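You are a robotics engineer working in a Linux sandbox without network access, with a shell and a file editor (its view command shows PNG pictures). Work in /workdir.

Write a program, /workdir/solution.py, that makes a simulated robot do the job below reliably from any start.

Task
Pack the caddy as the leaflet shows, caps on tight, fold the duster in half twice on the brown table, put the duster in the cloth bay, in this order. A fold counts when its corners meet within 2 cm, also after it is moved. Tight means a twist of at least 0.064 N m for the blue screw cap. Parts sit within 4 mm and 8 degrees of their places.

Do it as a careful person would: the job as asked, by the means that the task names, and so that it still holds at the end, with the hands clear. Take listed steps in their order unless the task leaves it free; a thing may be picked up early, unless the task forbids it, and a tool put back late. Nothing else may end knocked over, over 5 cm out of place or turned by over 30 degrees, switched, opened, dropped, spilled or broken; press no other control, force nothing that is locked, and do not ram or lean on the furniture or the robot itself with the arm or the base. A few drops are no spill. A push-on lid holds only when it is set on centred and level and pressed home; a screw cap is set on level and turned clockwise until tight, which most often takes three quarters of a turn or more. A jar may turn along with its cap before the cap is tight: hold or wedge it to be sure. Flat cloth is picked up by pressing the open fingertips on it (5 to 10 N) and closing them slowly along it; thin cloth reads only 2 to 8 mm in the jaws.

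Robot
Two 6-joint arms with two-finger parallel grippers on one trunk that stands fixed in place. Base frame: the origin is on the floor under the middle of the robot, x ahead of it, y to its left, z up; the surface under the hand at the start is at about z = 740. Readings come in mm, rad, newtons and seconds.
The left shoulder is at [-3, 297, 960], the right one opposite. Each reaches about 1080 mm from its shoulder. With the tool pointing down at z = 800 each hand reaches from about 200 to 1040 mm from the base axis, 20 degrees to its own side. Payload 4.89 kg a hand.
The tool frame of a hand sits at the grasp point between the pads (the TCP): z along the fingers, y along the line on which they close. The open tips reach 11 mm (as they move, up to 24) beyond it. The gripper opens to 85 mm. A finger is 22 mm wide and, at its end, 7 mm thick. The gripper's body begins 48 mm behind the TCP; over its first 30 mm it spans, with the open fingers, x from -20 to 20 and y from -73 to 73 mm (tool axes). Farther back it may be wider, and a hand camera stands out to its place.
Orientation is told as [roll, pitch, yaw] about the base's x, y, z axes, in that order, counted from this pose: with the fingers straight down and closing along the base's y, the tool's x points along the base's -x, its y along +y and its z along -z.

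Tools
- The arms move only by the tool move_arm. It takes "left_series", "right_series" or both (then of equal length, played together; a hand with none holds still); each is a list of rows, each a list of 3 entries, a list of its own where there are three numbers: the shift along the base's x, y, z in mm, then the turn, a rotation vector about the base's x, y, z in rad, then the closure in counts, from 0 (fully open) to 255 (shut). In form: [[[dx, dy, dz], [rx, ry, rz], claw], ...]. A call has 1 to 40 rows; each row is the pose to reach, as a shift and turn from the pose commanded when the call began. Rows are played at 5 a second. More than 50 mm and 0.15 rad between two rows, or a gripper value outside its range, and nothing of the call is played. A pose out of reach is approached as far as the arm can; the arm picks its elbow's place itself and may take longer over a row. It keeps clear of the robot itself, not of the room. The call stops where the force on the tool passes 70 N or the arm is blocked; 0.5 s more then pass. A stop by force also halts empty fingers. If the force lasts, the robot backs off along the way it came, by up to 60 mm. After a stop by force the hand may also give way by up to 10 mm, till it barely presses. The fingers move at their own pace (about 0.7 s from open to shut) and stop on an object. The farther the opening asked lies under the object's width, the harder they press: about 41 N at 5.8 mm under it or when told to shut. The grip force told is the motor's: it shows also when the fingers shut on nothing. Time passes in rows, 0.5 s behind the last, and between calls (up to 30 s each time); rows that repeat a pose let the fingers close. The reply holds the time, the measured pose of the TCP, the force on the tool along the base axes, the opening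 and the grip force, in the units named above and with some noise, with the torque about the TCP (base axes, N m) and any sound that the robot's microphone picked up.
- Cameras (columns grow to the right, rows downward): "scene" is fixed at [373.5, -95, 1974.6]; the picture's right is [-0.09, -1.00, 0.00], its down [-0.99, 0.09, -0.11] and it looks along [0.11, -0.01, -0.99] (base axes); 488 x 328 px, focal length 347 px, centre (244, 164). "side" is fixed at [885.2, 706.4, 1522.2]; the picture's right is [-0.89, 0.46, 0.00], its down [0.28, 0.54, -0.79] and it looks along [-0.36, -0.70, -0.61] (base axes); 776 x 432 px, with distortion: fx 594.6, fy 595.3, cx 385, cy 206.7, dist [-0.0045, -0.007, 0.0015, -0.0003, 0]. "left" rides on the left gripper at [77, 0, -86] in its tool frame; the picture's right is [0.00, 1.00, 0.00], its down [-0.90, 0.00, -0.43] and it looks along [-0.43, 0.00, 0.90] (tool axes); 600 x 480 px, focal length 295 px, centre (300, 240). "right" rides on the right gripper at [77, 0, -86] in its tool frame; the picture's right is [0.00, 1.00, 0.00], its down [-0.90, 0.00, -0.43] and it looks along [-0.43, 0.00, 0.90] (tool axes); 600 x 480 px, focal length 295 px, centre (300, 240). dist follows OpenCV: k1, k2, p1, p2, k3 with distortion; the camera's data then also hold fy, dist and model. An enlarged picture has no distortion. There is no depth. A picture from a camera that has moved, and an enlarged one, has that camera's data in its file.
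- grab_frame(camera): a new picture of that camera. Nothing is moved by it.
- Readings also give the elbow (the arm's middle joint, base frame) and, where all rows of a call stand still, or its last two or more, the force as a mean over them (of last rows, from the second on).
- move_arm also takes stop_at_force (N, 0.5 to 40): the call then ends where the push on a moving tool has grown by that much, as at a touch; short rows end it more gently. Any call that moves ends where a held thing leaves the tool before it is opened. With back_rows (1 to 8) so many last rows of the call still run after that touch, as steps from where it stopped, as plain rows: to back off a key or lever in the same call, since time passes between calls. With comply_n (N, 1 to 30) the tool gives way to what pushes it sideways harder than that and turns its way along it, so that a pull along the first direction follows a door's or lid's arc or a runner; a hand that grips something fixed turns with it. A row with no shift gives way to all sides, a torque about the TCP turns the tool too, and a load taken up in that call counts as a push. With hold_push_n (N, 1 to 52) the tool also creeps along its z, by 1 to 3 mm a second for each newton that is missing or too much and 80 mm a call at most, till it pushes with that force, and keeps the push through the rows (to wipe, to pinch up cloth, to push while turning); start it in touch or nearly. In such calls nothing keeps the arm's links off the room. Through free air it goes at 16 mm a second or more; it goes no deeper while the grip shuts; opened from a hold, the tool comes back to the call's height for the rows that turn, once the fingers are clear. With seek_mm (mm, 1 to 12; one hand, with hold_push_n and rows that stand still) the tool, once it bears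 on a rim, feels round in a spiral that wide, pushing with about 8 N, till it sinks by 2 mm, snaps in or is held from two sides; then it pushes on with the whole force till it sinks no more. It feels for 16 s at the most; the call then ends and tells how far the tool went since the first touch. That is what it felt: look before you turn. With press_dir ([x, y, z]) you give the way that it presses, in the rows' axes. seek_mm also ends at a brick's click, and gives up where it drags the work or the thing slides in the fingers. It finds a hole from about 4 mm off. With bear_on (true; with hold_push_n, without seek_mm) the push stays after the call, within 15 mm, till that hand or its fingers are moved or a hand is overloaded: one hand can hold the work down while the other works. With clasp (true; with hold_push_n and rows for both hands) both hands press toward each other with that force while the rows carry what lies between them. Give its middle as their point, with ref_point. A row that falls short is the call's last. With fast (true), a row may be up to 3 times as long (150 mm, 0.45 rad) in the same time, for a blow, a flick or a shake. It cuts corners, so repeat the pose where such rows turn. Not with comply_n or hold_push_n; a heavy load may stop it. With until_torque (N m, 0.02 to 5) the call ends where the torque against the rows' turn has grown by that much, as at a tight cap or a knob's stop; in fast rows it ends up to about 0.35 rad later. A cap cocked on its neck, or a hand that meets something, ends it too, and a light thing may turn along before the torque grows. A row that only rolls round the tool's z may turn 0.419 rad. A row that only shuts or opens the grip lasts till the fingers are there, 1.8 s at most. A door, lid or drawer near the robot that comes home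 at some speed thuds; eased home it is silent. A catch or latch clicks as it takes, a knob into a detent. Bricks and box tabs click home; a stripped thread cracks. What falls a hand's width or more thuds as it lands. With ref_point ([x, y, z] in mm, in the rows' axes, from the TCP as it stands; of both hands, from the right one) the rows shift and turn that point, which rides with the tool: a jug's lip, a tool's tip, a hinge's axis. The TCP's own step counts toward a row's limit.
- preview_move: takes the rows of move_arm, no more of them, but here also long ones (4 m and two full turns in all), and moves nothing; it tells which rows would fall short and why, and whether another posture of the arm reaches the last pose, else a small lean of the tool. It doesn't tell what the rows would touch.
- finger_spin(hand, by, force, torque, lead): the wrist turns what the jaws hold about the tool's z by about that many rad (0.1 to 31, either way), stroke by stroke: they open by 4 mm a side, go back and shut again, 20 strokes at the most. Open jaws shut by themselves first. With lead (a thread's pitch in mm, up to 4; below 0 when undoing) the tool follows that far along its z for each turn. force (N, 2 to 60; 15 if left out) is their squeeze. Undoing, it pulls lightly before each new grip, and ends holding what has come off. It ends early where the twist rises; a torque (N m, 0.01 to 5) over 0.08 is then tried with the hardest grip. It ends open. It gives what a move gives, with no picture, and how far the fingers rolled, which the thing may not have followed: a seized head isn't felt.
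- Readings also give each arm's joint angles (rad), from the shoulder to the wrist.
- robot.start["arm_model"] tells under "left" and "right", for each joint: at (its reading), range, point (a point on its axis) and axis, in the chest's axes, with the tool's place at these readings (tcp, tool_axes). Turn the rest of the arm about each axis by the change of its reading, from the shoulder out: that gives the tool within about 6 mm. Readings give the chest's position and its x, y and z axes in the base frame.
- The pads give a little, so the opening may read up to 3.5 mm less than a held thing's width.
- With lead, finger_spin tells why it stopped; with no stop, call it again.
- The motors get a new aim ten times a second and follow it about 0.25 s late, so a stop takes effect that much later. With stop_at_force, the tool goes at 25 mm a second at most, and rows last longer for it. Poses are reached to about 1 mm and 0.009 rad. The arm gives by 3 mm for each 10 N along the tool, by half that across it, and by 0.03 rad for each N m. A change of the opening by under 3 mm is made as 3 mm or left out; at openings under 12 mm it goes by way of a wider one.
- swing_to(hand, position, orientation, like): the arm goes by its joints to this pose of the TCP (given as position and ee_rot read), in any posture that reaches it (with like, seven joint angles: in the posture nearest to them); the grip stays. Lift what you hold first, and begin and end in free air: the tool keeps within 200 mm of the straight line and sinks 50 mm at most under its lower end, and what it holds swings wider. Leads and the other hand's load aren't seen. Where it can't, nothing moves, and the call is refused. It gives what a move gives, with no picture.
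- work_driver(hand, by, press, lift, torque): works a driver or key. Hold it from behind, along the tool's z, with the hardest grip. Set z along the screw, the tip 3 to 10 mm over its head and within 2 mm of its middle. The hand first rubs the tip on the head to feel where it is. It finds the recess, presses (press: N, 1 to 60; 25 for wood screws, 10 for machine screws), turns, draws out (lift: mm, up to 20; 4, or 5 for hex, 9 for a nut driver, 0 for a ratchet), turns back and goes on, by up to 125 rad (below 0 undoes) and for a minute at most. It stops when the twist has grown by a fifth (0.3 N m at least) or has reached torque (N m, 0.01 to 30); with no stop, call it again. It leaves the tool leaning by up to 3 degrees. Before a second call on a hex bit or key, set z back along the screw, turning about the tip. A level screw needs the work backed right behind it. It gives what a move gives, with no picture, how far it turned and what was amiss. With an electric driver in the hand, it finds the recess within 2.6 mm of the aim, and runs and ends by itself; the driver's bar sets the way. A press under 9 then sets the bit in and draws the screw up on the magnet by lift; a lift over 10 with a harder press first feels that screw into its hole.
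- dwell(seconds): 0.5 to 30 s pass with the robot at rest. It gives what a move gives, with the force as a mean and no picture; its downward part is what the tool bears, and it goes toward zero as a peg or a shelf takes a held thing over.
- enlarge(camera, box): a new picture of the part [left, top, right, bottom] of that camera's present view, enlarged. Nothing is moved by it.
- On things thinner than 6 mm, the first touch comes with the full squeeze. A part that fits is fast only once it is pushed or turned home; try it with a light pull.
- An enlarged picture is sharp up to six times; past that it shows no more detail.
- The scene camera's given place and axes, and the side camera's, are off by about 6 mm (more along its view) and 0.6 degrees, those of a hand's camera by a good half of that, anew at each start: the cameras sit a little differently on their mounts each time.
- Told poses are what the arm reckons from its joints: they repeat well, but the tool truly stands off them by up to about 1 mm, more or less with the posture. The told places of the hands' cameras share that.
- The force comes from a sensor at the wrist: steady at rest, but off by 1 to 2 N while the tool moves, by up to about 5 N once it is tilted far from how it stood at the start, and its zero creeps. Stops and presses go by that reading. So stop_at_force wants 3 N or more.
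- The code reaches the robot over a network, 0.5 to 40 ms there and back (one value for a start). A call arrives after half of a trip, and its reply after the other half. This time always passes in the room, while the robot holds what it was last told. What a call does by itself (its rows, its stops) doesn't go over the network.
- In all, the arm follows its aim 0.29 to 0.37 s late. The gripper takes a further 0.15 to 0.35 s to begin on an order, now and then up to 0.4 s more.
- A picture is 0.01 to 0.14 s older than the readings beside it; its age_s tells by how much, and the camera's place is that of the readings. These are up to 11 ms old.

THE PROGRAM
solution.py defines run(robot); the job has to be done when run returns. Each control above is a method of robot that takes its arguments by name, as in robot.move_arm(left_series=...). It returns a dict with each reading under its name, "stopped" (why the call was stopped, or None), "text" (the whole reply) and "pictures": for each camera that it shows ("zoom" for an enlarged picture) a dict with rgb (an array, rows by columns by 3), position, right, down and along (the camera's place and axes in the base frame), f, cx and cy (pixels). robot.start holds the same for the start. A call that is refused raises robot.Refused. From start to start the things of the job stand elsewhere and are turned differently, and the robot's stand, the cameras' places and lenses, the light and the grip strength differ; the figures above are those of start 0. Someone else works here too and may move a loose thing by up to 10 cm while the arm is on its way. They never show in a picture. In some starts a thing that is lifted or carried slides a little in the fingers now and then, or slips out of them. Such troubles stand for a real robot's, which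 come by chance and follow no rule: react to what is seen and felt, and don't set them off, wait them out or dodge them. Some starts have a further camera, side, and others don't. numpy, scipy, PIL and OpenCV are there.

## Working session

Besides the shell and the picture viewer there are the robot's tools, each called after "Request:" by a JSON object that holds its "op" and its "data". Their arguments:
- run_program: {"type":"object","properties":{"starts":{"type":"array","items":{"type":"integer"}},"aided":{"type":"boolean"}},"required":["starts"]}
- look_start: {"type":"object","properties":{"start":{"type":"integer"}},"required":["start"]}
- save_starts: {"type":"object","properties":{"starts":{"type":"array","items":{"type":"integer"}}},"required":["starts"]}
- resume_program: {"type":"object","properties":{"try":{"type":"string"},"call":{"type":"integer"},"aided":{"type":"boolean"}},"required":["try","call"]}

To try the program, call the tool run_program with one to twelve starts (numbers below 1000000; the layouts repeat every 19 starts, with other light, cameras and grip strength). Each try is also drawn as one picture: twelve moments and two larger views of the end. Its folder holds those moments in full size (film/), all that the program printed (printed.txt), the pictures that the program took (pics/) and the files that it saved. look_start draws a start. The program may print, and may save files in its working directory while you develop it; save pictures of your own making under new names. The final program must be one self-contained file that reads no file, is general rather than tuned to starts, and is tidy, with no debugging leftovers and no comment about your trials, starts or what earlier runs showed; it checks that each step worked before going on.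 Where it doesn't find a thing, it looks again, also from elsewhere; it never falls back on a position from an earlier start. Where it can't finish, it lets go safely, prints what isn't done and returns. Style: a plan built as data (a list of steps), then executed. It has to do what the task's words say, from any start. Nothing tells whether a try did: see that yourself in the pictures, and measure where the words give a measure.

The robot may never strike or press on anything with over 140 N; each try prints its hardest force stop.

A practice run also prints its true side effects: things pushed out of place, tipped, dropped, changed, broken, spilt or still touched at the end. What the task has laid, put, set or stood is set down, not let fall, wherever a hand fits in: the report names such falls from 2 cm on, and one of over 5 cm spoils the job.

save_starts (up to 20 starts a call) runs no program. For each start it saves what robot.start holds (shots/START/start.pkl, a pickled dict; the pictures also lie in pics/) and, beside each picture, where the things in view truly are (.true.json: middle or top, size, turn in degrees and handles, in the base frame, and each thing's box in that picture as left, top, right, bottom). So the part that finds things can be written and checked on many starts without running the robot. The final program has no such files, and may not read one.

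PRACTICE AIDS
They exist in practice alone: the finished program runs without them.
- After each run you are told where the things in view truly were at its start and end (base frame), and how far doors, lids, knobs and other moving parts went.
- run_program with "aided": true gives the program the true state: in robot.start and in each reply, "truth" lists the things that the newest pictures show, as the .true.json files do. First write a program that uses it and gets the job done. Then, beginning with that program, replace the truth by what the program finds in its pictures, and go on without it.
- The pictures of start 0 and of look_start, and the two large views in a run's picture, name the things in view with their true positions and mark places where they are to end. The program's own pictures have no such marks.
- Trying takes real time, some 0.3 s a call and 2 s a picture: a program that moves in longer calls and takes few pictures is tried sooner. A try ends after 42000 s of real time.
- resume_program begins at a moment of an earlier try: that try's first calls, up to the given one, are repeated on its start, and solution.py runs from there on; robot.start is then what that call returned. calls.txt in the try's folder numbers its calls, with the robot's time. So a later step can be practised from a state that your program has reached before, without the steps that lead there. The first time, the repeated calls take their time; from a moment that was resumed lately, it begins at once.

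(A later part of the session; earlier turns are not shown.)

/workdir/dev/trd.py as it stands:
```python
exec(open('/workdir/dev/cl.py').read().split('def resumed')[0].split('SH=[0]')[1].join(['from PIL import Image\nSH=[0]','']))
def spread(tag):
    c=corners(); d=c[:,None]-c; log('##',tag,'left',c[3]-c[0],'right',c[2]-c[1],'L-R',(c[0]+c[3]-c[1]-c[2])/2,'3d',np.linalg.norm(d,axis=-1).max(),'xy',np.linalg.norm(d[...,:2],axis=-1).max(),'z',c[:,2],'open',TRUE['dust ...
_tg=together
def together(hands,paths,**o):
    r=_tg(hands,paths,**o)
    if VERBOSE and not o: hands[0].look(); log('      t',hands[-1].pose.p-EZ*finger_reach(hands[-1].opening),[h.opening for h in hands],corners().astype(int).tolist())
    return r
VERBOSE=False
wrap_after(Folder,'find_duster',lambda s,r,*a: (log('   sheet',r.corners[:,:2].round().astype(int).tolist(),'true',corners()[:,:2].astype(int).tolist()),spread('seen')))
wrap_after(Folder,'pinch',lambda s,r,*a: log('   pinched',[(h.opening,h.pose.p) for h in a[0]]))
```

```bash
cd /workdir && cat src/60_packing.py
```

```text
# ------------------------------------------------------------------------------------- packing

class Lost(Failed):
    """The part is no longer in the jaws."""


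LEANS = (0, 10, -10, 20, -20, 29, -29, 37, -37, 45, -45)  # of the tool from a part's axis, in degrees
CROSS_LEANS = tuple(side * (90 + lean) for side in (1, -1) for lean in (0, 15, -15, 30, -30, 45))
MOST_LEAN = 50.0      # of the tool from the vertical
BITES = (18.0, 9.0)   # from the fingertips to where the pads bear
PAD_HALF_WIDTH = 11.0
RELEASE_GAP = 7.0     # the jaws open this much wider than the part to let go
TIGHT = 0.064         # N m at which the screw cap counts as tight
CAP_TOE = 7.0         # the fingertips grip the screw cap this far above its rim's place when it is home
STROKE_STEP = 0.12
MOST_TURNS = 5
TRIES = 4


def spins(pose):
    """A round part's pose, turned about its own axis in all the ways that keep its y level."""
    return [Pose(pose.p, pose.R @ turn(EZ * math.radians(a))) for a in range(0, 360, 10 if pose.axis[2] > 0.7 else 180)]


def snap_heard(reply):
    return any(line.startswith("heard") and "snap" in line for line in reply["text"].splitlines())


def lean_of(tool):
    return degrees_between(tool.axis, -EZ)


class Packer(Station):
    """Takes the parts with the right hand and puts them where they belong."""

    def __init__(self, robot):
        super().__init__(robot)
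        self.held = None          # name of the part in the jaws
        self.hold = None          # its pose in the tool frame
        self.held_opening = None  # what the opening read when it was gripped
        self.origin = None        # where it was taken from

    # ---- choosing a grip

    def grip(self, part, lean, at, bite, poses):
        """The tool's pose in the part's frame, and how long a line the pads touch.

        The pads bear on the part at height `at`, at most `bite` from their tips: less, where the
        fingers would touch the floor with the part at one of the poses.
        """
        sine, cosine = abs(math.sin(math.radians(lean))), math.cos(math.radians(lean))
        for pose in poses:
            if pose.axis[2] > 0.7:
                bite = min(bite, (at - part.toe - PAD_HALF_WIDTH * sine) / max(cosine, 0.01))
            else:
                local = self.caddy.into(pose.out(EZ * at))
                depth = min(13.0, local[2] - CADDY.floor(local) - 1.8)
                bite = min(bite, (depth - PAD_HALF_WIDTH * abs(cosine)) / max(sine, 0.01))
        along = np.arange(-30.0, 30.0)
        touch = ((np.abs(along * sine) < PAD_HALF_WIDTH) & (bite + along * cosine > 0)
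                 & (part.shape.radius_at(at + along) > part.width / 2 - 1))
        R = tool_axes(0, lean)
        return Pose(EZ * at - R[:, 2] * (finger_reach(part.width) - bite), R), float(touch.sum())

    def room_above(self, tools, opening, but):
        """The least clearance on the way straight down to each tool pose."""
        rises = (0, 20, 45, 80)
        room = self.clearance(self.right, [tool.raised(r) for tool in tools for r in rises], opening, but)
        return np.where([lean_of(tool) < MOST_LEAN for tool in tools], room.reshape(-1, len(rises)).min(axis=1), -99.0)

    def placement(self, name, hold, goal, near=None):
        """The best tool pose that brings a part, held so, to its goal, and the clearance there."""
        tools = [pose @ hold.inverse() for pose in spins(goal)]
        room = self.room_above(tools, self.parts[name].width + RELEASE_GAP, [name])
        roll = self.right.posture(np.array([t.p for t in tools]), np.array([t.R for t in tools]))[1]
        away = [norm(rotvec(t.R @ near.R.T)) if near else 0.0 for t in tools]
        i = np.argmax(np.minimum(room, ROOMY) + 0.02 * np.minimum(room, 40) - 0.6 * np.array(away) - 0.4 * np.abs(roll))
        return tools[i], room[i]

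    def choose_grip(self, name, start, goal, leans, least_room=0.0):
        """How to take a part from start so that it can be put at goal: (score, its pose, grip, opening), or None."""
        part, options = self.parts[name], []
        at = part.grip_at if max(start.axis[2], goal.axis[2]) > 0.7 else min(part.shape.height / 2, REST_MIDDLE)
        balls = gripper_balls(part.width)
        for lean, bite in itertools.product(leans, BITES):
            grip, touch = self.grip(part, lean, at, bite, (start, goal))
            poses = [pose for pose in spins(start) if lean_of(pose @ grip) < MOST_LEAN]
            if not poses or touch < 7 or (part.shape.distance(grip.out(balls[:, :3])) - balls[:, 3]).min() < 2.5:
                continue
            target, room_there = self.placement(name, grip.inverse(), goal)
            away = np.array([norm(rotvec((pose @ grip).R @ target.R.T)) for pose in poses])
            for gap in (20, 13, 8) if room_there > least_room else ():
                opening = min(85.0, part.width + gap)
                room = np.minimum(self.room_above([pose @ grip for pose in poses], opening, [name]), room_there)
                score = (np.minimum(room, ROOMY) + 0.02 * np.minimum(room, 40) + 0.2 * gap + 0.15 * min(touch, 25)
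                         - 0.04 * (lean_of(target) + lean_of(poses[0] @ grip)) - 0.4 * away + (lean <= 0))
                options += [(score[i], poses[i], grip, opening) for i in np.flatnonzero(room > least_room)]
        return max(options, key=lambda option: option[0], default=None)

    def stopovers(self, name):
        """Free places in the empty cloth bay for a part, standing if it stands now and lying if it lies."""
        part, bay = self.parts[name], self.caddy @ Pose(CADDY.BAY)
        if part.pose.axis[2] > 0.7:
            poses = [bay @ Pose(np.array([x, y, 0.0])) for y in (55, 0) for x in (-45, 15)]
        else:
            back, up = part.shape.height / 2 + 12, EZ * part.width / 2
            poses = [bay @ Pose(up - back * heading(a), frame_along(heading(a))) for a in (-135, 180, 135, 90, -90, -45)]
        return [pose for pose in poses if all(shape.distance(at.into(pose.out(part.shape.rings))).min() > 25
                                              for shape, at in self.things([name]))]

    # ---- taking and carrying

    def notice_moves(self, trusted):
        """Look whether the loose parts are still in their places; find those that are not. Tells whether any moved.

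        Those that turn up where they were join the set of trusted ones, which are not doubted again.
        """
        view = self.right.look()
        caddy_moved = not self.caddy_in_place(view, self.things())
        missed = {name: self.parts[name].pose for name in self.gone(view) if name not in trusted}
        if caddy_moved:
            self.find_caddy_again()
        for name in missed:
            self.parts[name].pose = None
        for name, pose in missed.items():
            self.find_again(name)
            if norm(self.parts[name].pose.p - pose.p) < 4:
                trusted.add(name)
        return caddy_moved or bool(missed)

    def take(self, name, goal, leans):
        """Grip a part so that it can be put at goal. Tells whether there was such a grip."""
        hand, part, trusted = self.right, self.parts[name], set()
        for _ in range(TRIES + 1):
            if part.pose is None:
                self.find_again(name)
            choice = self.choose_grip(name, part.pose, goal, leans)
            if choice is None:
                return False
            _, part.pose, grip, opening = choice
            tool = part.pose @ grip
            rise = part.pose.out(part.shape.rings)[:, 2].max() + 18 - tool.out(finger_points(opening))[:, 2].min()
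            self.travel(tool.raised(rise), opening, rest=3)
            if self.notice_moves(trusted):
                continue
            pose, score = self.refine(name, [hand.look_at(part.pose.out(part.shape.rings), 14)], part.pose, 12)
            shift, part.pose = norm(pose.p - part.pose.p), pose if score > 0.2 else None
            if part.pose is None or shift > 6:
                continue
            tool = pose @ grip
            hand.go(tool.raised(rise - 8), step=12)
            if hand.creep(tool.p - hand.pose.p, 5.0, 5) or hand.go(tool, rest=1):
                hand.go(tool.raised(rise))
                continue
            hand.set_opening(part.width - part.squeeze, 5)
            if not -part.give < hand.opening - part.width < 2.5:
                hand.set_opening(opening)
                hand.go(tool.raised(rise))
                continue
            self.held, self.held_opening, self.origin, part.pose = name, hand.opening, pose, None
            self.note_hold(hand.pose.inverse() @ pose, 0.0)
            return True
        part.pose = None
        raise Failed(f"the {name} could not be gripped")

    def note_hold(self, hold, play):
        """Keep how the part sits in the jaws, which draw it to their middle but for some play."""
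        axis = unit(hold.axis * (1, 0, 1))
        self.hold = Pose(np.clip(hold.p, (-np.inf, -play, -np.inf), (np.inf, play, np.inf)), np.c_[np.cross(EY, axis), EY, axis])

    def look_at_held(self, *more):
        points = (self.right.pose @ self.hold).out(self.parts[self.held].shape.rings)
        return self.right.look_at(np.vstack([points, *more]), 14)

    def look_again_at_hold(self, view):
        """Follow the held part if a picture shows clearly that it has slid down in the fingers, or tipped."""
        hand, part = self.right, self.parts[self.held]
        pose, across = hand.pose @ self.hold, hand.pose.R[:, 1]
        shape = Squeezed(part.shape, min(1.0, (hand.opening + 0.7) / part.width))
        pads = pose.out(EZ * pose.into(hand.pose.out(EZ * (finger_reach(hand.opening) - 12)))[2])
        #          what the fit has to gain, its freedoms
        guesses = [(0.0, [slide(EZ, 0, 0.3), tip(across, 0, 0.3)]), (0.04, [slide(EZ, 20, 6), tip(across, 0, 0.5)])]
        if part.stands:  # a slender part looks much the same when it tips toward the camera
            guesses.append((0.25, [slide(EZ, 14, 6), tip(across, 12, 4)]))
        fits = [(fit([view], shape, pose, [slide(across, 0, 0.5), *freedoms], self.screens(pose), pads), gain)
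                for gain, freedoms in guesses]
        pose, quality = max(fits, key=lambda f: f[0][1] - f[1])[0]
        if quality > 0.4:
            self.note_hold(hand.pose.inverse() @ pose, 1.0)

    def check_hold(self, stopped=None):
        if self.right.opening < self.held_opening - 3.2 or "left the tool" in (stopped or ""):
            raise Lost(f"the {self.held} slipped out of the jaws")
        if stopped:
            raise Failed(f"the hand was stopped with the {self.held}: {stopped}")

    def carry(self, goal):
        """Bring the held part to a pose."""
        hand, part = self.right, self.parts[self.held]
        tool, room = self.placement(self.held, self.hold, goal, near=hand.pose)
        if room < -3:
            raise Failed(f"there is no room for the hand with the {self.held}")
        load = self.hold.out(part.shape.rings)
        lowest = (hand.pose.out(load)[:, 2].min(), tool.out(load)[:, 2].min())
        corners = self.route(hand, tool, hand.opening, load=load, least_rise=max(0.0, self.table_z + 45 - max(lowest)))
        self.check_hold(hand.go(*corners, rest=3))

    def move_held(self, pose, **options):
        """Take the held part straight to a pose near by, whatever its spin there."""
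        now = self.right.pose @ self.hold
        goal = Pose(pose.p, swing(now.axis, pose.axis) @ now.R)
        self.check_hold(self.right.go(goal @ self.hold.inverse(), **options))

    def above(self, goal):
        """How far the held part's foot is above a goal."""
        return float((self.right.pose @ self.hold).p[2] - goal.p[2])

    def let_go(self, pose):
        """Open the jaws, with the part resting at pose, and rise clear of it."""
        hand, part = self.right, self.parts[self.held]
        part.pose, self.held = pose, None
        hand.ease()
        hand.set_opening(part.width + RELEASE_GAP, 5)
        top = pose.out(part.shape.rings)[:, 2].max()
        hand.go(hand.pose.raised(top + 18 - hand.pose.out(finger_points(hand.opening))[:, 2].min()), rest=2, step=25)

    def set_down(self, goal):
        """Put the held part down on whatever is under it."""
        self.carry(goal.raised(20))
        self.look_again_at_hold(self.look_at_held())
        self.move_held(goal.raised(12), step=10)
        self.right.creep(-18 * EZ, 1.5, 3)
        self.let_go(goal)

    def move_to_stopover(self, name, suits):
        """Put a part down at a stopover that suits the next grip."""
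        leans = LEANS if self.parts[name].pose.axis[2] > 0.7 else CROSS_LEANS
        for stopover in self.stopovers(name):
            if suits(stopover) and self.take(name, stopover, leans):
                return self.set_down(stopover)
        raise Failed(f"the hand cannot get at the {name}")

    def take_for(self, name, goal, leans=LEANS):
        """Grip a part for a goal, by way of a stopover if the hand cannot get at it as it is."""
        if not self.take(name, goal, leans):
            self.move_to_stopover(name, lambda pose: self.choose_grip(name, pose, goal, leans, 2.0))
            if not self.take(name, goal, leans):
                raise Failed(f"the hand cannot get at the {name}")

    # ---- the steps

    def seat_pose(self, seat):
        x, y, _, _, floor = CADDY.SEATS[seat]
        return self.caddy @ Pose(np.array([x, y, floor]))

    def make_room(self, seats):
        """Take caps out of corners that the hand could not get into once the containers stand in their seats."""
        caps = [name for name in self.parts if "cap" in name and not self.parts[name].packed]
        loose = {name: self.parts[name].pose for name in seats}
        for name, seat in seats.items():
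            self.parts[name].pose = self.seat_pose(seat)
        shut_in = [name for name in caps if not self.choose_grip(name, self.parts[name].pose, self.stopovers(name)[0], LEANS, 5.0)]
        for name, pose in loose.items():
            self.parts[name].pose = pose
        for name in shut_in:
            self.move_to_stopover(name, lambda pose: True)

    def take_aim(self, target):
        """Measure the held part and the caddy near a target in one picture. Gives the picture."""
        view = self.look_at_held(circle(target, 45, 8)[0])
        self.look_again_at_hold(view)
        others = self.things() + [(self.parts[self.held].shape, self.right.pose @ self.hold)]
        pose, quality = fit([view], CADDY, self.caddy, [slide(EX, 5), slide(EY, 5), tip(EZ, 0, 0.1)], others, target)
        if quality > 0.5:
            self.follow_caddy(pose)
        elif not self.caddy_in_place(self.right.look(), others):
            raise Failed("the caddy has been moved")
        return view

    def lower_onto(self, goal):
        """Bring the held part over a goal and lower it until it touches."""
        self.move_held(goal.raised(self.above(goal)), step=6, rest=1)
        self.right.creep(-EZ * (self.above(goal) + 6), 2.0, 4)
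        self.check_hold()

    def seat(self, name, seat):
        """Stand a part in its pocket or socket."""
        hand, part = self.right, self.parts[name]
        depth = CADDY.SEATS[seat][3] - CADDY.SEATS[seat][4]
        if part.pose is not None and norm(part.pose.p - self.seat_pose(seat).p) < 3 and self.confirm(name):
            return
        self.take_for(name, self.seat_pose(seat))
        for miss in (0, 0, 4, -4):  # pictures tell least about the part's distance from the camera
            self.carry(self.seat_pose(seat).raised(depth + 16))
            self.take_aim(self.seat_pose(seat).p + EZ * depth)
            goal = self.seat_pose(seat)
            self.lower_onto(goal.shifted(np.cross(hand.pose.R[:, 1], EZ) * miss))
            if self.above(goal) > depth - 6:
                hand.push(10, seek_mm=5)
            elif self.above(goal) > 2:
                hand.push(12)
            self.check_hold()
            if self.above(goal) < 11:  # short of the floor by a little only if it has slid in the fingers
                self.let_go(goal)
                if not self.confirm(name):
                    raise Failed(f"the {name} does not sit right")
                return
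            hand.ease()
            hand.go(hand.pose.raised(max(5.0, depth + 16 - self.above(goal))), step=12)
        raise Failed(f"the {name} does not go into its place")

    def confirm(self, name):
        """Check that a part sits where it was put: from where the hand is, and if need be from the side."""
        part = self.parts[name]
        freedoms = [slide(EX, 2, 1), slide(EY, 2, 1), slide(EZ, 8, 2)]
        for where in (None, (260, 0, -20), (260, 70, 25)):
            if where:
                self.travel(self.viewpoint(part.pose.out(EZ * part.shape.height / 2), *where))
            view = self.right.look_at(part.pose.out(part.shape.rings), 14)
            others = self.screens(part.pose, name)
            pose, quality = fit([view], part.shape, part.pose, freedoms, others)
            colour = colour_match([view], part.shape, pose.p[None], pose.R, others)[0][0]
            if quality > 0.35 and colour > 0.25 and norm(pose.p - part.pose.p) < 3.5:
                part.packed = True
                return True
        part.pose = None
        return False

    def bring_cap(self, name, onto, height, leans):
        """Set a cap on its container, centred and level. Gives the pose that it has when it is home."""
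        hand, body = self.right, self.parts[onto]
        self.take_for(name, body.pose.raised(height), leans)
        self.carry(body.pose.raised(body.shape.height + 14))
        view = self.take_aim(body.pose.out(EZ * height))
        others = self.screens(body.pose, onto) + [(self.parts[name].shape, hand.pose @ self.hold)]
        pose, quality = fit([view], body.shape, body.pose, [slide(EX, 2, 0.3), slide(EY, 2, 0.3)], others)
        goal = (pose if quality > 0.5 else body.pose).raised(height)
        self.lower_onto(goal)
        return goal

    def feel_top(self, point):
        """Set the shut fingertips lightly on a cap. Gives how far above a point they touch."""
        hand = self.right
        tips = hand.pose.out(finger_points(0))
        lowest = tips[tips[:, 2] < tips[:, 2].min() + 1.5].mean(axis=0)
        over = hand.pose.shifted(point - lowest)
        hand.go(over.raised(25), opening=0, rest=3, step=15)
        hand.go(over.raised(12), step=12)
        hand.creep(-17 * EZ, 1.2, 3.5)
        return hand.pose.p[2] - over.p[2]

    def press_on(self, point):
        """Press on a cap with the shut fingertips. Tells whether its top is down at a point then."""
        hand = self.right
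        proud = self.feel_top(point)
        level = hand.pose.p[2] - proud
        snapped = any(snap_heard(hand.push(force)) for force in (25, 38, 50))
        hand.ease()
        return snapped or hand.pose.p[2] < level + 1.8

    def lift_off(self):
        self.right.go(self.right.pose.raised(30), opening=60, rest=3)

    def push_cap(self, name, onto, height):
        """Set a cap on and press it home."""
        hand = self.right
        goal = self.bring_cap(name, onto, height, LEANS)
        snapped = snap_heard(hand.reply) or any(snap_heard(hand.push(force)) for force in (10, 21))
        self.let_go(goal)
        if not snapped:
            snapped = self.press_on(goal.out(EZ * self.parts[name].shape.height))
            self.lift_off()
        if not snapped or not self.confirm(name):
            self.parts[name].pose = None
            raise Failed(f"the {name} is not home")

    def stroke(self, axis, way):
        """Poses that turn the hand about an upright axis (way -1: clockwise) as far as the wrist and the room allow."""
        hand = self.right
        poses = [hand.pose.turned(turn(EZ * way * STROKE_STEP * i), axis) for i in range(1, 45)]
        free = self.clearance(hand, poses, self.parts[self.held].width + 9, [self.held, "dropper bottle"]) > 1
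        return poses[:max(int(np.argmin(np.r_[free, False])) - 3, 0)]

    def regrip_cap(self, goal):
        """Let go of the screw cap, turn back, and grip it again, well above the bottle's shoulder."""
        hand, cap = self.right, self.parts[self.held]
        hand.ease()
        hand.set_opening(cap.width + 9)
        hand.go(Pose(goal.p + EZ * (CAP_TOE + finger_reach(cap.width)), hand.pose.R), step=6)
        hand.follow(self.stroke(goal.p, 1))
        hand.set_opening(cap.width - cap.squeeze, 5)
        self.check_hold()

    def screw_cap(self, name, onto, height):
        """Screw a cap on, pressing down so that the bottle stays put, until the twist is well over TIGHT."""
        hand = self.right
        goal = self.bring_cap(name, onto, height, (0,))
        slack, turned, tight = hand.torque[2], 0.0, False
        try:
            while not tight and turned < MOST_TURNS * 2 * math.pi:
                stroke = self.stroke(goal.p, -1)
                stopped = hand.follow(stroke, hold_push_n=18, until_torque=1.5 * TIGHT)
                turned += max(STROKE_STEP * len(stroke), 1.0)
                self.regrip_cap(goal)
                tight = (stopped or turned > MOST_TURNS * math.pi) and self.tighten(goal, slack)
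        finally:
            self.let_go(goal)
        proud = self.feel_top(goal.out(EZ * self.parts[name].shape.height))
        self.lift_off()
        if not tight or proud > 2 or not self.confirm(name):
            raise Failed(f"the {name} is not home and tight")

    def tighten(self, goal, slack):
        """Turn on in small steps, pressing harder each time. Tells whether the twist has got high enough."""
        hand = self.right
        for force in (15, 19, 22, 22):
            hand.push(force, 4)
            hand.follow([hand.pose.turned(turn(-EZ * 0.02 * i), goal.p) for i in range(1, 6)], hold_push_n=force)
            if hand.pose.p[2] - finger_reach(hand.opening) < goal.p[2]:  # the fingers may bear on the bottle
                return False
            if hand.torque[2] - slack > 1.5 * TIGHT:
                return True
        return False

    def recover(self):
        """After a step has gone wrong: put down what is still held, and get the hand out of the way."""
        hand = self.right
        hand.ease()
        if self.held:
            part, name = self.parts[self.held], self.held
            try:
                self.check_hold()
                hand.go(hand.pose.raised(25), step=12)
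                self.set_down(self.origin)
            except Failed:
                self.held, self.parts[name].pose = None, None
                hand.set_opening(part.width + RELEASE_GAP)
        hand.go(hand.pose.raised(max(0.0, self.table_z + 190 - hand.pose.p[2])), step=20)
        if not self.caddy_in_place(self.look_from(*CADDY_VIEWS[0]), self.things()):
            self.find_caddy_again()
```

```bash
cd /workdir && cat src/30_vision.py; cat dev/lib.py; ls runs | tail -30
```

```text
# -------------------------------------------------------------------------------------- vision

#          name: (hue range in degrees, saturation range, brightness range)
COLOURS = {
    "red": ((-25, 13), (0.36, 1.0), (0.10, 1.0)),
    "orange": ((12, 33), (0.68, 1.0), (0.12, 1.0)),
    "amber": ((26, 68), (0.55, 1.0), (0.08, 1.0)),
    "yellow": ((36, 70), (0.36, 1.0), (0.15, 1.0)),
    "green": ((85, 152), (0.20, 1.0), (0.08, 1.0)),
    "teal": ((162, 200), (0.25, 1.0), (0.08, 1.0)),
    "blue": ((204, 275), (0.20, 1.0), (0.08, 1.0)),
    "brown": ((10, 38), (0.22, 0.66), (0.12, 1.0)),
    "pale": ((-60, 300), (0.0, 0.40), (0.22, 1.0)),
    "grey": ((-60, 300), (0.0, 0.26), (0.30, 1.0)),
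    "slate": ((-60, 300), (0.0, 0.34), (0.0, 0.64)),
    "black": ((-60, 300), (0.0, 0.62), (0.0, 0.55)),
}
MOUNT_ARM = 300.0  # a mount's turn is kept as the shift that it makes at this distance


class View:
    """A picture with its camera; mount corrects the camera's told place (shift and turn, own axes)."""

    def __init__(self, picture, mount=np.zeros(6), hand=None, opening=None):
        self.rgb = np.ascontiguousarray(picture["rgb"], np.uint8)
        self.height, self.width = self.rgb.shape[:2]
        axes = np.array([picture["right"], picture["down"], picture["along"]], float).T
        self.told = Pose(np.array(picture["position"], float), Rotation.from_matrix(axes).as_matrix())
        self.focal = np.array([picture["f"], picture.get("fy", picture["f"])], float)
        self.centre = np.array([picture["cx"], picture["cy"]], float)
        self.hand, self.opening = hand, opening
        self.tones = cv2.GaussianBlur(np.sqrt(self.rgb.astype(np.float32) + 10), (0, 0), 1.0)
        self.hsv = cv2.cvtColor(cv2.GaussianBlur(self.rgb.astype(np.float32) / 255, (0, 0), 0.8), cv2.COLOR_RGB2HSV)
        self.masks = {}
        self.remount(mount)

    def remount(self, mount):
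        self.camera = self.told @ Pose(mount[:3], turn(mount[3:] / MOUNT_ARM))
        self.eye = self.camera.p

    def project(self, points):
        local = self.camera.into(points)
        return self.centre + self.focal * local[..., :2] / np.maximum(local[..., 2:], 1.0)

    def on_level(self, pixels, z):
        """Where the rays of pixels meet the level z."""
        flat = (np.asarray(pixels, float) - self.centre) / self.focal
        rays = np.concatenate([flat, np.ones(flat.shape[:-1] + (1,))], axis=-1) @ self.camera.R.T
        return self.eye + rays * (z - self.eye[2]) / np.minimum(rays[..., 2:], -1e-3)

    def mask(self, colour):
        if colour not in self.masks:
            values = ((self.hsv[..., 0] + 60) % 360 - 60, self.hsv[..., 1], self.hsv[..., 2])
            self.masks[colour] = np.all([(v >= a) & (v <= b) for v, (a, b) in zip(values, COLOURS[colour])], axis=0)
            if colour == "black":  # only what is narrow, and darker than what lies on both sides of it
                size = int(self.focal[0] * 32 / max(self.eye[2] - TABLE_Z - 20, 110)) | 1
                self.masks[colour] &= values[2] < 0.75 * cv2.morphologyEx(values[2], cv2.MORPH_CLOSE, np.ones((size, size)))
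        return self.masks[colour]

    def pixels(self):
        return np.stack(np.meshgrid(np.arange(self.width), np.arange(self.height)), axis=-1) + 0.5

    def shows(self, colour, points):
        u, v = np.moveaxis(self.project(points), -1, 0)
        return self.mask(colour)[np.clip(v, 0, self.height - 1).astype(int), np.clip(u, 0, self.width - 1).astype(int)]

    def sees(self, points, others=()):
        """Which points are in the picture and hidden neither by the gripper nor by other things."""
        pixels = self.project(points)
        seen = ((pixels > 3) & (pixels < (self.width - 3, self.height - 3))).all(axis=-1)
        if self.hand is not None:
            eye, ends = self.hand.into(self.eye), self.hand.into(points)
            for low, high in gripper_boxes(self.opening):
                with np.errstate(divide="ignore", invalid="ignore"):
                    a, b = (low - eye) / (ends - eye), (high - eye) / (ends - eye)
                enter, leave = np.minimum(a, b).max(axis=-1), np.maximum(a, b).min(axis=-1)
                seen &= ~((enter < leave) & (enter < 1) & (leave > 0))
        for shape, pose in others:
            seen &= ~shape.hides(pose.into(points), pose.into(self.eye), 1.0)
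        return seen


def finger_reach(opening):
    """How far the fingertips stand beyond the TCP."""
    return math.sqrt(57.15 ** 2 - (opening / 2 - 5.5) ** 2) - 32.8


def gripper_boxes(opening):
    """Boxes in the tool frame that cover what the hand's camera sees of its own gripper."""
    h, t = opening / 2, finger_reach(opening)
    half = [((-12.5, h - 1, t - 42), (12.5, h + 14, t + 1.5)), ((-19, h - 3, -110), (19, h + 32, t - 37)),
            ((-21, 0, -110), (21, 75, -51))]
    mirrored = [((low[0], -high[1], low[2]), (high[0], -low[1], high[2])) for low, high in half]
    return [(np.array(low, float), np.array(high, float)) for low, high in half + mirrored]


class Edges:
    """The edge strength in a picture across a predicted contour, and how the contour moves with a pose."""
    STEP = 0.5

    def __init__(self, view, points, tangents, twists, pivot, reach_px):
        self.pixels = view.project(points)
        along = unit(view.project(points + 0.1 * tangents) - self.pixels)
        self.normals = np.c_[along[:, 1], -along[:, 0]]
        moved = points + 0.01 * (twists[:, None, :3] + np.cross(twists[:, None, 3:], points - pivot))
        self.gain = ((view.project(moved) - self.pixels) * self.normals).sum(axis=-1).T / 0.01
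        offsets = np.arange(-math.ceil(reach_px) - 2, math.ceil(reach_px) + 2.01, self.STEP)
        tones = 0
        for side in (-1.5, 0.0, 1.5):
            at = (self.pixels + side * along - 0.5)[:, None] + offsets[:, None] * self.normals[:, None]
            tones = tones + cv2.remap(view.tones, at.astype(np.float32), None, cv2.INTER_LINEAR,
                                      borderMode=cv2.BORDER_REPLICATE) / 3
        self.strength = np.linalg.norm(tones[:, 2:] - tones[:, :-2], axis=2)
        self.offsets = offsets[1:-1]

    def votes(self, moves):
        """For each trial move of the pose, how much of the contour then lies on edges."""
        index = np.rint((moves @ self.gain.T - self.offsets[0]) / self.STEP).astype(int)
        wide = cv2.dilate(np.minimum(self.strength, 0.7).astype(np.float32), np.ones((1, 5), np.uint8))
        return wide[np.arange(len(wide)), np.clip(index, 0, len(self.offsets) - 1)].sum(axis=1)

    def nearest(self, reach_px):
        """Offset in pixels of the likeliest edge at each point, and whether there is one."""
        s, rows = self.strength, np.arange(len(self.strength))
        peaks = np.where((s[:, 1:-1] >= s[:, :-2]) & (s[:, 1:-1] >= s[:, 2:]), s[:, 1:-1], 0)
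        i = np.argmax(peaks * np.exp(-0.5 * (self.offsets[1:-1] / reach_px * 1.3) ** 2), axis=1) + 1
        a, b, c = s[rows, i - 1], s[rows, i], s[rows, i + 1]
        fraction = np.clip(0.5 * (a - c) / np.minimum(a - 2 * b + c, -1e-6), -1, 1)
        return self.offsets[i] + self.STEP * fraction, peaks[rows, i - 1] > 0.14


def robust_step(gain, offsets, scale_px, prior_weight, prior_offset):
    """Least squares that gives little weight to stray edges."""
    step = np.zeros(gain.shape[1])
    for scale in (3 * scale_px, 2 * scale_px, scale_px, scale_px, scale_px):
        weight = 1 / (1 + ((offsets - gain @ step) / scale) ** 2) ** 2
        normal = (gain.T * weight) @ gain + np.diag(prior_weight)
        step = np.linalg.solve(normal, (gain.T * weight) @ offsets - prior_weight * prior_offset)
    return step


def slide(direction, span, doubt=None):
    """A freedom of a fit: shift along a direction, searched over +-span."""
    return np.r_[direction, 0, 0, 0], span, doubt or max(span, 3.0)


def tip(axis, span_deg, doubt_deg=None):
    """A freedom of a fit: turn about an axis through the pivot, searched over +-span_deg."""
    return np.r_[0, 0, 0, np.radians(axis)], span_deg, doubt_deg or max(span_deg, 2.0)


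def visible_contour(view, shape, pose, others):
    points, tangents = shape.contour(pose.into(view.eye))
    points, tangents = pose.out(points), tangents @ pose.R.T
    seen = view.sees(points, others)
    return points[seen], tangents[seen]


def fit(views, shape, pose, freedoms, others=(), pivot=None):
    """Fit a shape's contour to pictures. Gives the pose and the share of the contour that lies on edges."""
    twists, spans, doubts = (np.array(column, float) for column in zip(*freedoms))
    pivot_local = np.zeros(3) if pivot is None else pose.into(pivot)
    total, quality = np.zeros(len(twists)), 0.0
    for reach_px in (None, None, 4.0, 2.5, 2.0):
        centre, edges = pose.out(pivot_local), []
        for view in views:
            points, tangents = visible_contour(view, shape, pose, others)
            if len(points) >= 8:
                px_per_mm = view.focal[0] / max(view.camera.into(centre)[2], 30.0)
                reach = reach_px or min(4 + 1.2 * norm(spans) * px_per_mm, 160)
                edges.append(Edges(view, points, tangents, twists, centre, reach))
        if not edges:
            return pose, 0.0
        gain = np.vstack([e.gain for e in edges])
        if reach_px is None:
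            halves = np.minimum(spans * np.abs(gain).mean(axis=0) / 1.2, 24 if (spans > 0).sum() < 3 else 9)
            ticks = [np.linspace(-s, s, 2 * math.ceil(h) + 1) if h > 0 else [0.0] for s, h in zip(spans, halves)]
            moves = np.array(list(itertools.product(*ticks)))
            nearness = 1 - 0.03 * ((moves / np.maximum(spans, 1e-6)) ** 2).sum(axis=1)
            step = moves[np.argmax(sum(e.votes(moves) for e in edges) * nearness)]
            spans = spans * 0.3
        else:
            offsets, found = (np.concatenate(column) for column in zip(*(e.nearest(reach_px) for e in edges)))
            step = robust_step(gain[found], offsets[found], reach_px / 2, 4 / doubts ** 2, total)
            quality = float(np.mean(found & (np.abs(offsets - gain @ step) < 1.5)))
            total += step
        twist = step @ twists
        pose = pose.turned(turn(twist[3:]), centre).shifted(twist[:3])
    return pose, quality


def colour_match(views, shape, feet, R, others=None, spill=0.7):
    """How well a part with its foot at each of these places agrees with the colours, and how much of it shows.

    Without others, the test is the quick one: fewer points, and only the part's middle has to be in sight.
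    """
    points, normals, areas, colours = (column[::3] if others is None else column for column in shape.skin)
    points, normals = feet[:, None] + points @ R.T, normals @ R.T
    hit, seen, beyond, rim = np.zeros((4, *points.shape[:2]))
    whole = np.full(len(feet), 1e-6)
    for view in views:
        cosine = (unit(view.eye - points) * normals).sum(axis=-1)
        if others is None:
            in_sight = view.sees(points.mean(axis=1))[:, None]
        else:
            in_sight = view.sees(points.reshape(-1, 3), others).reshape(cosine.shape)
        facing, grazing = np.maximum(cosine, 0) * areas, (np.abs(cosine) < 0.4) * in_sight
        seen += facing * in_sight
        rim += grazing
        whole = np.maximum(whole, facing.sum(axis=1))
        for colour in set(colours):
            band = colours == colour
            hit[:, band] += (facing * in_sight)[:, band] * view.shows(colour, points[:, band])
            beyond[:, band] += grazing[:, band] * view.shows(colour, points[:, band] + 9 * normals[band])
    # Each colour has to show for itself, however small its band, and has to end at the part's outline.
    bands = [(hit[:, colours == c].sum(axis=1), seen[:, colours == c].sum(axis=1) + 1e-6) for c in set(colours)]
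    score = np.exp(sum(np.log(0.04 + 0.96 * h / s) * np.sqrt(s) for h, s in bands) / sum(np.sqrt(s) for _, s in bands))
    return score * (1 - spill * (beyond.sum(axis=1) / (rim.sum(axis=1) + 1)) ** 2), seen.sum(axis=1) / whole


def edge_matches(view, shape, pose):
    """Points of a fitted shape (own frame), the pixels of their edges, and the edges' normals."""
    points, tangents = visible_contour(view, shape, pose, ())
    edges = Edges(view, points, tangents, np.zeros((1, 6)), pose.p, 3)
    offsets, found = edges.nearest(2.5)
    pixels = edges.pixels + offsets[:, None] * edges.normals
    return pose.into(points)[found], pixels[found], edges.normals[found]


def calibrate(matches, caddy, deck_z=None):
    """Solve for the camera's mount and the caddy's pose from the caddy's edges as matched in several views."""
    def caddy_at(x):
        return Pose(caddy.p + x[6:9], turn(EZ * x[9] / MOUNT_ARM) @ caddy.R)

    def residuals(x):
        pose, result = caddy_at(x), [0.3 * x[:6]]
        for view, points, pixels, normals in matches:
            view.remount(x[:6])
            result.append(((view.project(pose.out(points)) - pixels) * normals).sum(axis=1))
        if deck_z is not None:
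            result.append(np.full(200, 3 * (pose.p[2] + CADDY.DECK_Z - deck_z)))
        return np.concatenate(result)

    x = least_squares(residuals, np.zeros(10)).x
    solution = least_squares(residuals, x, loss="soft_l1", f_scale=0.5)
    return solution.x[:6], caddy_at(solution.x), float(np.median(np.abs(solution.fun)))
import sys,pickle,time,glob; sys.path.insert(0,'/workdir/tools'); from truth import truth; from mont import mont
exec(''.join(open(f).read() for f in sorted(glob.glob('/workdir/src/[1-8]*.py'))))
np.set_printoptions(precision=2,suppress=True,linewidth=170)
TN={'dropper bottle':'dropper bottle','spray can':'red spray can','dust blower':'dust blower','polish jar':'polish jar','swab tube':'swab tube','blue cap':'blue screw cap','red cap':'red snap cap','green cap':'green push cap','blue brush':'soft dusting brush','black brush':'stiff flux brush'}
class Obj: pass
def station(s):
    r=Obj(); r.start=pickle.load(open(f'/workdir/shots/{s%19}/start.pkl','rb')); return Station(r)
def mkview(d,mount=None):
    p=dict(d); p['rgb']=cv2.imdecode(d['rgb'],1)
    v=View(p,np.zeros(6) if mount is None else mount,d['hand'] and Pose(*d['hand']),d['w'])
    if mount is None: v.camera=Pose(*d['cam']); v.eye=v.camera.p
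    v.call=d['call']; return v
def views(run,mount=None):
    return {k:mkview(d,mount) for k,d in pickle.load(open(f'/workdir/runs/{run}/views.pkl','rb')).items()}
def load(run,tag='state'):
    st=station(int(run.split('start')[1])); d=pickle.load(open(f'/workdir/runs/{run}/{tag}.pkl','rb'))
    st.caddy=Pose(*d['caddy']); st.table=Pose(*d.get('table',d['caddy'])); st.wall=d['wall']; st.right.mount=d['mount']
    for n,(po,pk) in d['parts'].items():
        if n in st.parts: st.parts[n].pose=po and Pose(*po); st.parts[n].packed=pk
    return st
def draw(v,items,scale=1.0):
    im=cv2.resize(v.rgb,None,fx=scale,fy=scale,interpolation=cv2.INTER_CUBIC); im=(255*(im/255.)**.75).astype(np.uint8)
    for sh,po in items:
        for u in v.project(visible_contour(v,sh,po,())[0])*scale: cv2.circle(im,(int(u[0]),int(u[1])),1,(0,255,255),-1)
    return im
def load2(run,tag='state'):
    s=int(run.split('start')[1]); r=Obj(); r.start=pickle.load(open(f'/workdir/runs/{run}/start.pkl','rb')); st=Folder(r)
    d=pickle.load(open(f'/workdir/runs/{run}/{tag}.pkl','rb'))
    st.caddy=Pose(*d['caddy']); st.table=Pose(*d['table']); st.wall=d['wall']; st.front=d['front']; st.far_end=d['far_end']; st.right.mount=d['mount']
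    for n,(po,pk) in d['parts'].items(): st.parts[n].pose=po and Pose(*po); st.parts[n].packed=pk
    return st
def state_at(run,n): return [f for f in sorted(glob.glob(f'/workdir/runs/{run}/state_*.pkl')) if int(f[-7:-4])<=n][-1].split('/')[-1][:-4]
024_start11
024_start12
024_start2
024_start3
024_start4
024_start5
024_start6
024_start7
024_start8
025_start2
026_start0
026_start3
026_start4
026_start7
027_start0
027_start3
027_start4
027_start7
028_start0
028_start1
028_start10
028_start12
028_start16
028_start2
028_start3
028_start4
028_start5
028_start6
028_start7
028_start8
```

```bash
cd /workdir && cat dev/h3.py; cat dev/hx.py | head -90; grep -h "##" runs/028_start0/log.txt | cut -c1-170
```

```text
exec(open('/workdir/dev/h2.py').read().split('def fold2')[0])
def closeup(st,tag,p,yaw=0,lean=8,way=None,dist=230):
    st.travel(st.viewpoint(p,dist,yaw,lean),85,rest=3); st.right.look(); st.right.look_at(np.array([p]),55)
    c=corners(); d=c[:,None]-c; way=-EY if way is None else way; B=np.c_[np.cross(way,EZ),way,EZ]
    log('##',tag,'3d %.0f'%np.linalg.norm(d,axis=-1).max(),'rel1',((c[[2,3,0]]-c[1])@B).round().astype(int).tolist(),'z1',int(c[1,2]),'top',int(TRUE['duster']['top_z']))
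def peek(st,tag,way):
    st.right.look(); c=corners(); d=c[:,None]-c; B=np.c_[np.cross(way,EZ),way,EZ]
    log('##',tag,'3d %.0f'%np.linalg.norm(d,axis=-1).max(),'rel1',((c[[2,3,0]]-c[1])@B).round().astype(int).tolist(),'z1',int(c[1,2]),'top',int(TRUE['duster']['top_z']),'w',st.right.opening)
def fold2(st,W=42,inset=80,short=26,iron=0,sweep=52,h=20,rel=20,H=100):
    sh=st.find_duster(380,4); c=corners(); log('## f1 left',c[3]-c[0],'right',c[2]-c[1])
    a,b=sh.near_left,sh.near_right; d=unit(b-a); ex=np.cross(EZ,d); st.d2=d
    p=sh.edge(a+ex*inset,-d)+d*(W/2-3)
    gather(st,[st.right],[p],d,(-1,),W,shift=W/2+1)
    flip(st,[st.right],(a+b)/2,d,[short],h,rel,sweep,H); closeup(st,'f2',b+ex*30-d*30,way=d)
    if iron:
        h=st.right; h.claw=255; q=Pose(np.r_[(b+ex*22-d*85)[:2],st.table_z+finger_reach(0)+iron],axes(d,-1))
        h.go(q.raised(60),q.raised(8),q.shifted(d*25),step=30); h.go(q.shifted(d*95),step=10); h.go(h.pose.raised(100)); closeup(st,'ironed',b+ex*30-d*30,way=d)
def stow(st,W=50,e=8,off=0,to=0,drag=100,zend=6,rel=18,sweep=8,H=60,F=7):
    sh=st.find_duster(300,10); d=unit(sh.leftward); h=st.right; mid=(sh.near_left+sh.far_left)/2-unit(sh.ahead)*off
    edge=sh.edge(mid,d); length=(edge-sh.edge(sh.middle,-d))@d; log('length',length)
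    gather(st,[h],[edge-d*(W/2-e)],d,(-1 if to==-90 else 1,),W,shift=-.5*W,top=10,F=F); peek(st,'closed',-d)
    bay=st.caddy@Pose(CADDY.BAY); way=bay.R@heading(to); c=tips([h]); L=length-W+e+4
    ang=math.atan2(np.cross(d,way)[2],d@way); ang-=2*math.pi*(to==-90 and ang>0); M=turn(EZ*ang)
    end=bay.p+way*(99-36)+M@np.cross(EZ,d)*((c-sh.middle)@np.cross(EZ,d))+EZ*zend
    up=Pose(c-d*30+EZ*(L+50)); track([h],c,np.eye(3),seg(Pose(c),up,22),1); peek(st,'up',-d); c=tips([h])
    tot=L+drag; first=Pose(end-way*tot+EZ*(L+(30 if drag<70 else 12)),M); over=np.r_[first.p[:2],c[2]]
    n=max(math.ceil(1.5*norm(over-c)/30),math.ceil(1.5*abs(ang)/.11)); path=[Pose(c+s*(over-c),turn(EZ*ang*s)) for s in smooth(np.arange(1,n+1)/n)]
    for i in range(0,len(path),20):
        rows=[x@Pose(c).inverse()@R0 for x in path[i:i+20]] if i else [x@Pose(c).inverse()@(R0:=h.pose) for x in path[:20]]
        h.follow(rows)
    c=tips([h]); now=Pose(c,M); path=[now]*2+seg(now,first,15); n=math.ceil(tot/9)
    for s in smooth(np.linspace(0,1,n+1)[1:]):
        left=tot*(1-s); z=(first.p[2]-end[2])*(1-s)**.8 if drag<70 else np.interp(left,(0,45,tot-L*.75,tot),(0,H*.6,H,first.p[2]-end[2]))
        path.append(Pose(end-way*left+EZ*z,M))
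    track([h],c,M,path,1); peek(st,'down',-way)
    h.set_opening(rel); shift_together([h],way*sweep,7); shift_together([h],130*EZ,35,0)
    st.travel(st.viewpoint(bay.p,300,0,8),85); peek(st,'end',-way); closeup(st,'endz',corners().mean(axis=0),way=-way)
def run(robot):
    st=Folder(Spy(robot)); s=layout(); V=eval(open('/workdir/dev/variant').read())[s]; log(s,V)
    try:
        quick(st); save(st,'state_%03d'%NCALL[0])
        for f,v in zip((fold1,fold2,stow),V): log('=====',f.__name__); f(st,**v); save(st,'state_%03d'%NCALL[0])
    finally: done(st)
exec(open('/workdir/dev/trd.py').read())
import json,glob
def layout():
    for s in range(19):
        for f in glob.glob(f'/workdir/shots/{s}/pics/*.true.json'):
            d=json.load(open(f))
            for t in (d if isinstance(d,list) else d.get('things',d)):
                if t['name']=='duster' and np.abs(np.array(t['own_corners'])-corners()).max()<2.5: return s
def quick(st):
    st.find_caddy(); st.calibrate_camera(); st.wall=-255; st.front=-310; st.far_end=622
    for n,p in st.parts.items():
        t=TRUE.get(TN[n])
        if t and p.stands: p.pose=Pose(np.r_[t['centre'][:2],740.])
def peek(st,tag,cam='left',off=60,m=130):
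    snap(st.robot,cam,[st.right.pose.out(EZ*off)] if cam=='left' else None,tag,m); c=corners(); d=c[:,None]-c
    log('##',tag,'3d %.0f'%np.linalg.norm(d,axis=-1).max(),'p',np.linalg.norm(c[[0,1]]-c[[3,2]],axis=1).round(),'c0',c[0].astype(int).tolist(),'rel',(c[1:]-c[0]).astype(int).tolist(),'top',TRUE['duster']['top_z'],'w',st.left.opening,st.right.opening,'tip',(st.right.pose.p-EZ*finger_reach(st.right.opening)).round())
def axes(d,side):
    x=side*np.cross(EZ,d); return np.c_[x,np.cross(-EZ,x),-EZ]
def gather(st,hands,points,d,sides,W,shift=0,F=7,top=6,z=None):
    tools=[Pose(np.r_[p[:2],st.table_z+finger_reach(W)+(top if z is None else z)],axes(d,s)) for p,s in zip(points,sides)]
    for h,t in reversed(list(zip(hands,tools))): st.travel(t.raised(70),W,h,rest=0)
    shift_together(hands,-70*EZ,25,2); o=dict(hold_push_n=F) if z is None else {}
    for _ in range(3 if o else 0):
        together(hands,[[h.pose]*6 for h in hands],**o)
        if min(h.force[2] for h in hands)>F-2: break
    n=int(W/7)+3; claws=np.r_[np.linspace(hands[0].claw,255,n+1)[1:],255,255]
    rows=[[(d*min(i/(n-1),1)*shift+(0 if o else EZ*(finger_reach(W*max(0,1-(i+1)/n))-finger_reach(W)))).tolist(),[0,0,0],int(k)] for i,k in enumerate(claws)]
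    r=st.robot.move_arm(**{h.name+'_series':rows for h in hands},**o)
    for h in hands: h.read(r); h.claw=255
    log('closed',[(h.opening,round(h.pose.p[2]-23.8-st.table_z,1)) for h in hands])
def track(hands,centre,R,path,rest=0):
    """hands ride on a frame; path: list of Pose of the frame"""
    rel=[Pose(centre,R).inverse()@h.pose for h in hands]; path=path+[path[-1]]*rest
    while path:
        s=together(hands,[[x@r for x in path[:40]] for r in rel]); path=path[40:]
        if s: log('STOP',s); return s
def seg(a,b,step=25,ts=.1):
    r=rotvec(b.R@a.R.T); n=max(1,math.ceil(1.5*max(norm(b.p-a.p)/step,norm(r)/ts)))
    return [Pose(a.p+s*(b.p-a.p),turn(s*r)@a.R) for s in smooth(np.arange(1,n+1)/n)]
def tips(hands): return np.mean([h.pose.p for h in hands],0)-EZ*finger_reach(0)
def lay(st,hands,d,L,end,way,drag=45,zend=5,wopen=24,sweep=22,tag='',arc=0,cam='left',clear=20):
    """d: present direction that is to become way"""
    c=tips(hands); now=Pose(c); M=turn(EZ*math.atan2(np.cross(d,way)[2],d@way))
    up=Pose(np.r_[(c-d*arc)[:2],max(c[2],end[2])+L+clear+arc*.3])
    track(hands,c,np.eye(3),seg(now,up,22),1); peek(st,tag+'up',cam,100)
    c=tips(hands); first=Pose(end-way*(L+drag)+EZ*(L+4),M); over=first.raised(c[2]-first.p[2])
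    ts=np.linspace(0,1,17)[1:]; tot=L+drag
    path=seg(Pose(c),over,30)+[over]*2+seg(over,first,15)
    path+=[Pose(end-way*tot*(1-s)+EZ*(zend+(L+4-zend)*(1-s)**.8),M) for s in smooth(ts)]
    track(hands,c,np.eye(3),path,1); peek(st,tag+'down',cam,20)
    for h in hands: h.claw=h.counts(wopen)
    shift_together(hands,0*EZ,1,4)
    if sweep: shift_together(hands,way*sweep,7)
    shift_together(hands,90*EZ,35,0); peek(st,tag+'free',cam,110)
REF=[None]
def peek(st,tag,cam=None,off=60,m=130,way=None):
    if cam: snap(st.robot,cam,[st.right.pose.out(EZ*off)] if cam=='left' else None,tag,m)
    else: st.right.look()
    c=corners(); d=c[:,None]-c; way=-EY if way is None else way; B=np.c_[np.cross(way,EZ),way,EZ]
    log('##',tag,'3d %.0f'%np.linalg.norm(d,axis=-1).max(),'rel',((c[1:]-c[0])@B).round().astype(int).tolist(),'z0',int(c[0,2]),'top',int(TRUE['duster']['top_z']),'w',st.right.opening)
def flip(st,hands,origin,d,shorts,h,release,sweep,H=100):
    paths=[]
    for hand,short in zip(hands,shorts):
        a=hand.pose; g=mirrored(a.p,origin,d)-d*short; g[2]=st.table_z+finger_reach(0)+h
        paths.append([Pose(a.p+(g-a.p)*smooth(t)+EZ*H*math.sin(math.pi*t)**.9,a.R) for t in np.linspace(0,1,24)[1:]])
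    s=together(hands,paths); s and log('STOP',s)
    for hand in hands: hand.claw=hand.counts(release)
    shift_together(hands,0*EZ,1,4); shift_together(hands,d*sweep,8); shift_together(hands,90*EZ,35,0)
def fold1(st,away=False,shorts=(14,20),inset=62,W=36):
    sh=st.find_duster(450); st.back=max(st.back,st.table.into(sh.far_right)[0]+30)
    across=unit(sh.leftward); d=unit(unit(sh.ahead)+np.cross(across,EZ))*(1 if away else -1)
    l,r=(sh.near_left,sh.near_right) if away else (sh.far_left,sh.far_right)
    pts=[sh.edge(p,-d)+d*(W/2-3) for p in (l-inset*across,r+inset*across)]
    hands=[st.left,st.right]; gather(st,hands,pts,d,(1,-1) if away else (-1,1),W,shift=W/2+1)
    flip(st,hands,sh.middle,d,shorts,16,16,45); st.park_left(); st.away=away
def closeup(st,tag,p,yaw=0,lean=8,way=None,dist=230):
    st.travel(st.viewpoint(p,dist,yaw,lean),85,rest=3); st.right.look(); st.right.look_at(np.array([p]),55)
    c=corners(); d=c[:,None]-c; way=-EY if way is None else way; B=np.c_[np.cross(way,EZ),way,EZ]
    log('##',tag,'3d %.0f'%np.linalg.norm(d,axis=-1).max(),'rel1',((c[[2,3,0]]-c[1])@B).round().astype(int).tolist(),'z1',int(c[1,2]),'top',int(TRUE['duster']['top_z']))
def peek(st,tag,way):
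    st.right.look(); c=corners(); d=c[:,None]-c; B=np.c_[np.cross(way,EZ),way,EZ]
    log('##',tag,'3d %.0f'%np.linalg.norm(d,axis=-1).max(),'rel1',((c[[2,3,0]]-c[1])@B).round().astype(int).tolist(),'z1',int(c[1,2]),'top',int(TRUE['duster']['top_z']),'w',st.right.opening)
[380 810s] ## seen 3d 461 c1 [-217, 255, 1] rel [[320, 44, 0], [271, 363, 0], [-49, 320, 1]] top 743 open 1.00 w 84.80
[392 852s] ## seen 3d 459 c1 [-332, 299, -10] rel [[319, -8, 11], [319, 316, 11], [-2, 320, 2]] top 743 open 1.00 w 84.80
[404 897s] ## seen 3d 328 c1 [-331, 300, -4] rel [[-1, -7, 11], [-4, 311, 11], [2, 321, 4]] top 755 open 0.54 w 84.50
[414 921s] ## seen 3d 190 c1 [-332, 306, -5] rel [[-2, -7, 10], [90, 47, 34], [8, 177, -35]] top 774 open 0.33 w 85.20
[416 925s] ## hook 3d 190 c1 [-332, 306, -5] rel [[-2, -7, 10], [90, 47, 34], [8, 177, -35]] top 774 open 0.33 w 52.40
[418 927s] ## hook 3d 190 c1 [-332, 306, -5] rel [[-2, -7, 10], [90, 47, 34], [8, 177, -35]] top 774 open 0.33 w 52.40
[420 929s] ## hook 3d 190 c1 [-332, 306, -5] rel [[-2, -7, 10], [90, 47, 34], [8, 177, -35]] top 774 open 0.33 w 52.40
[422 931s] ## hook 3d 190 c1 [-332, 306, -5] rel [[-2, -7, 10], [90, 47, 34], [9, 177, -35]] top 774 open 0.33 w 52.40
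[424 933s] ## hook 3d 190 c1 [-330, 312, 19] rel [[2, -7, 8], [88, 41, 11], [6, 171, -59]] top 774 open 0.33 w 52.40
[426 936s] ## hook 3d 191 c1 [-330, 312, 18] rel [[1, -8, 8], [88, 40, 12], [6, 171, -58]] top 773 open 0.33 w 3.10
[429 950s] ## draw_into_bay 3d 195 c1 [52, 17, 40] rel [[-2, -1, 10], [-39, 83, -12], [-195, -2, -12]] top 791 open 0.31 w 3.10
[431 952s] ## release_corners 3d 212 c1 [63, 30, 40] rel [[4, 5, 10], [-50, 70, -12], [-206, -15, -12]] top 791 open 0.32 w 14.40
[433 954s] ## release_corners 3d 225 c1 [76, 26, 29] rel [[5, 6, 11], [-63, 74, -1], [-219, -11, -1]] top 791 open 0.33 w 14.40
[435 956s] ## release_corners 3d 238 c1 [84, 14, 8] rel [[10, 0, 2], [-71, 86, 20], [-227, 1, 20]] top 791 open 0.33 w 14.40
[437 961s] ## seen 3d 238 c1 [84, 14, 8] rel [[10, 0, 2], [-71, 86, 20], [-227, 1, 20]] top 791 open 0.33 w 84.80
[437 961s] ## end [-18.25   3.76   9.21]
```

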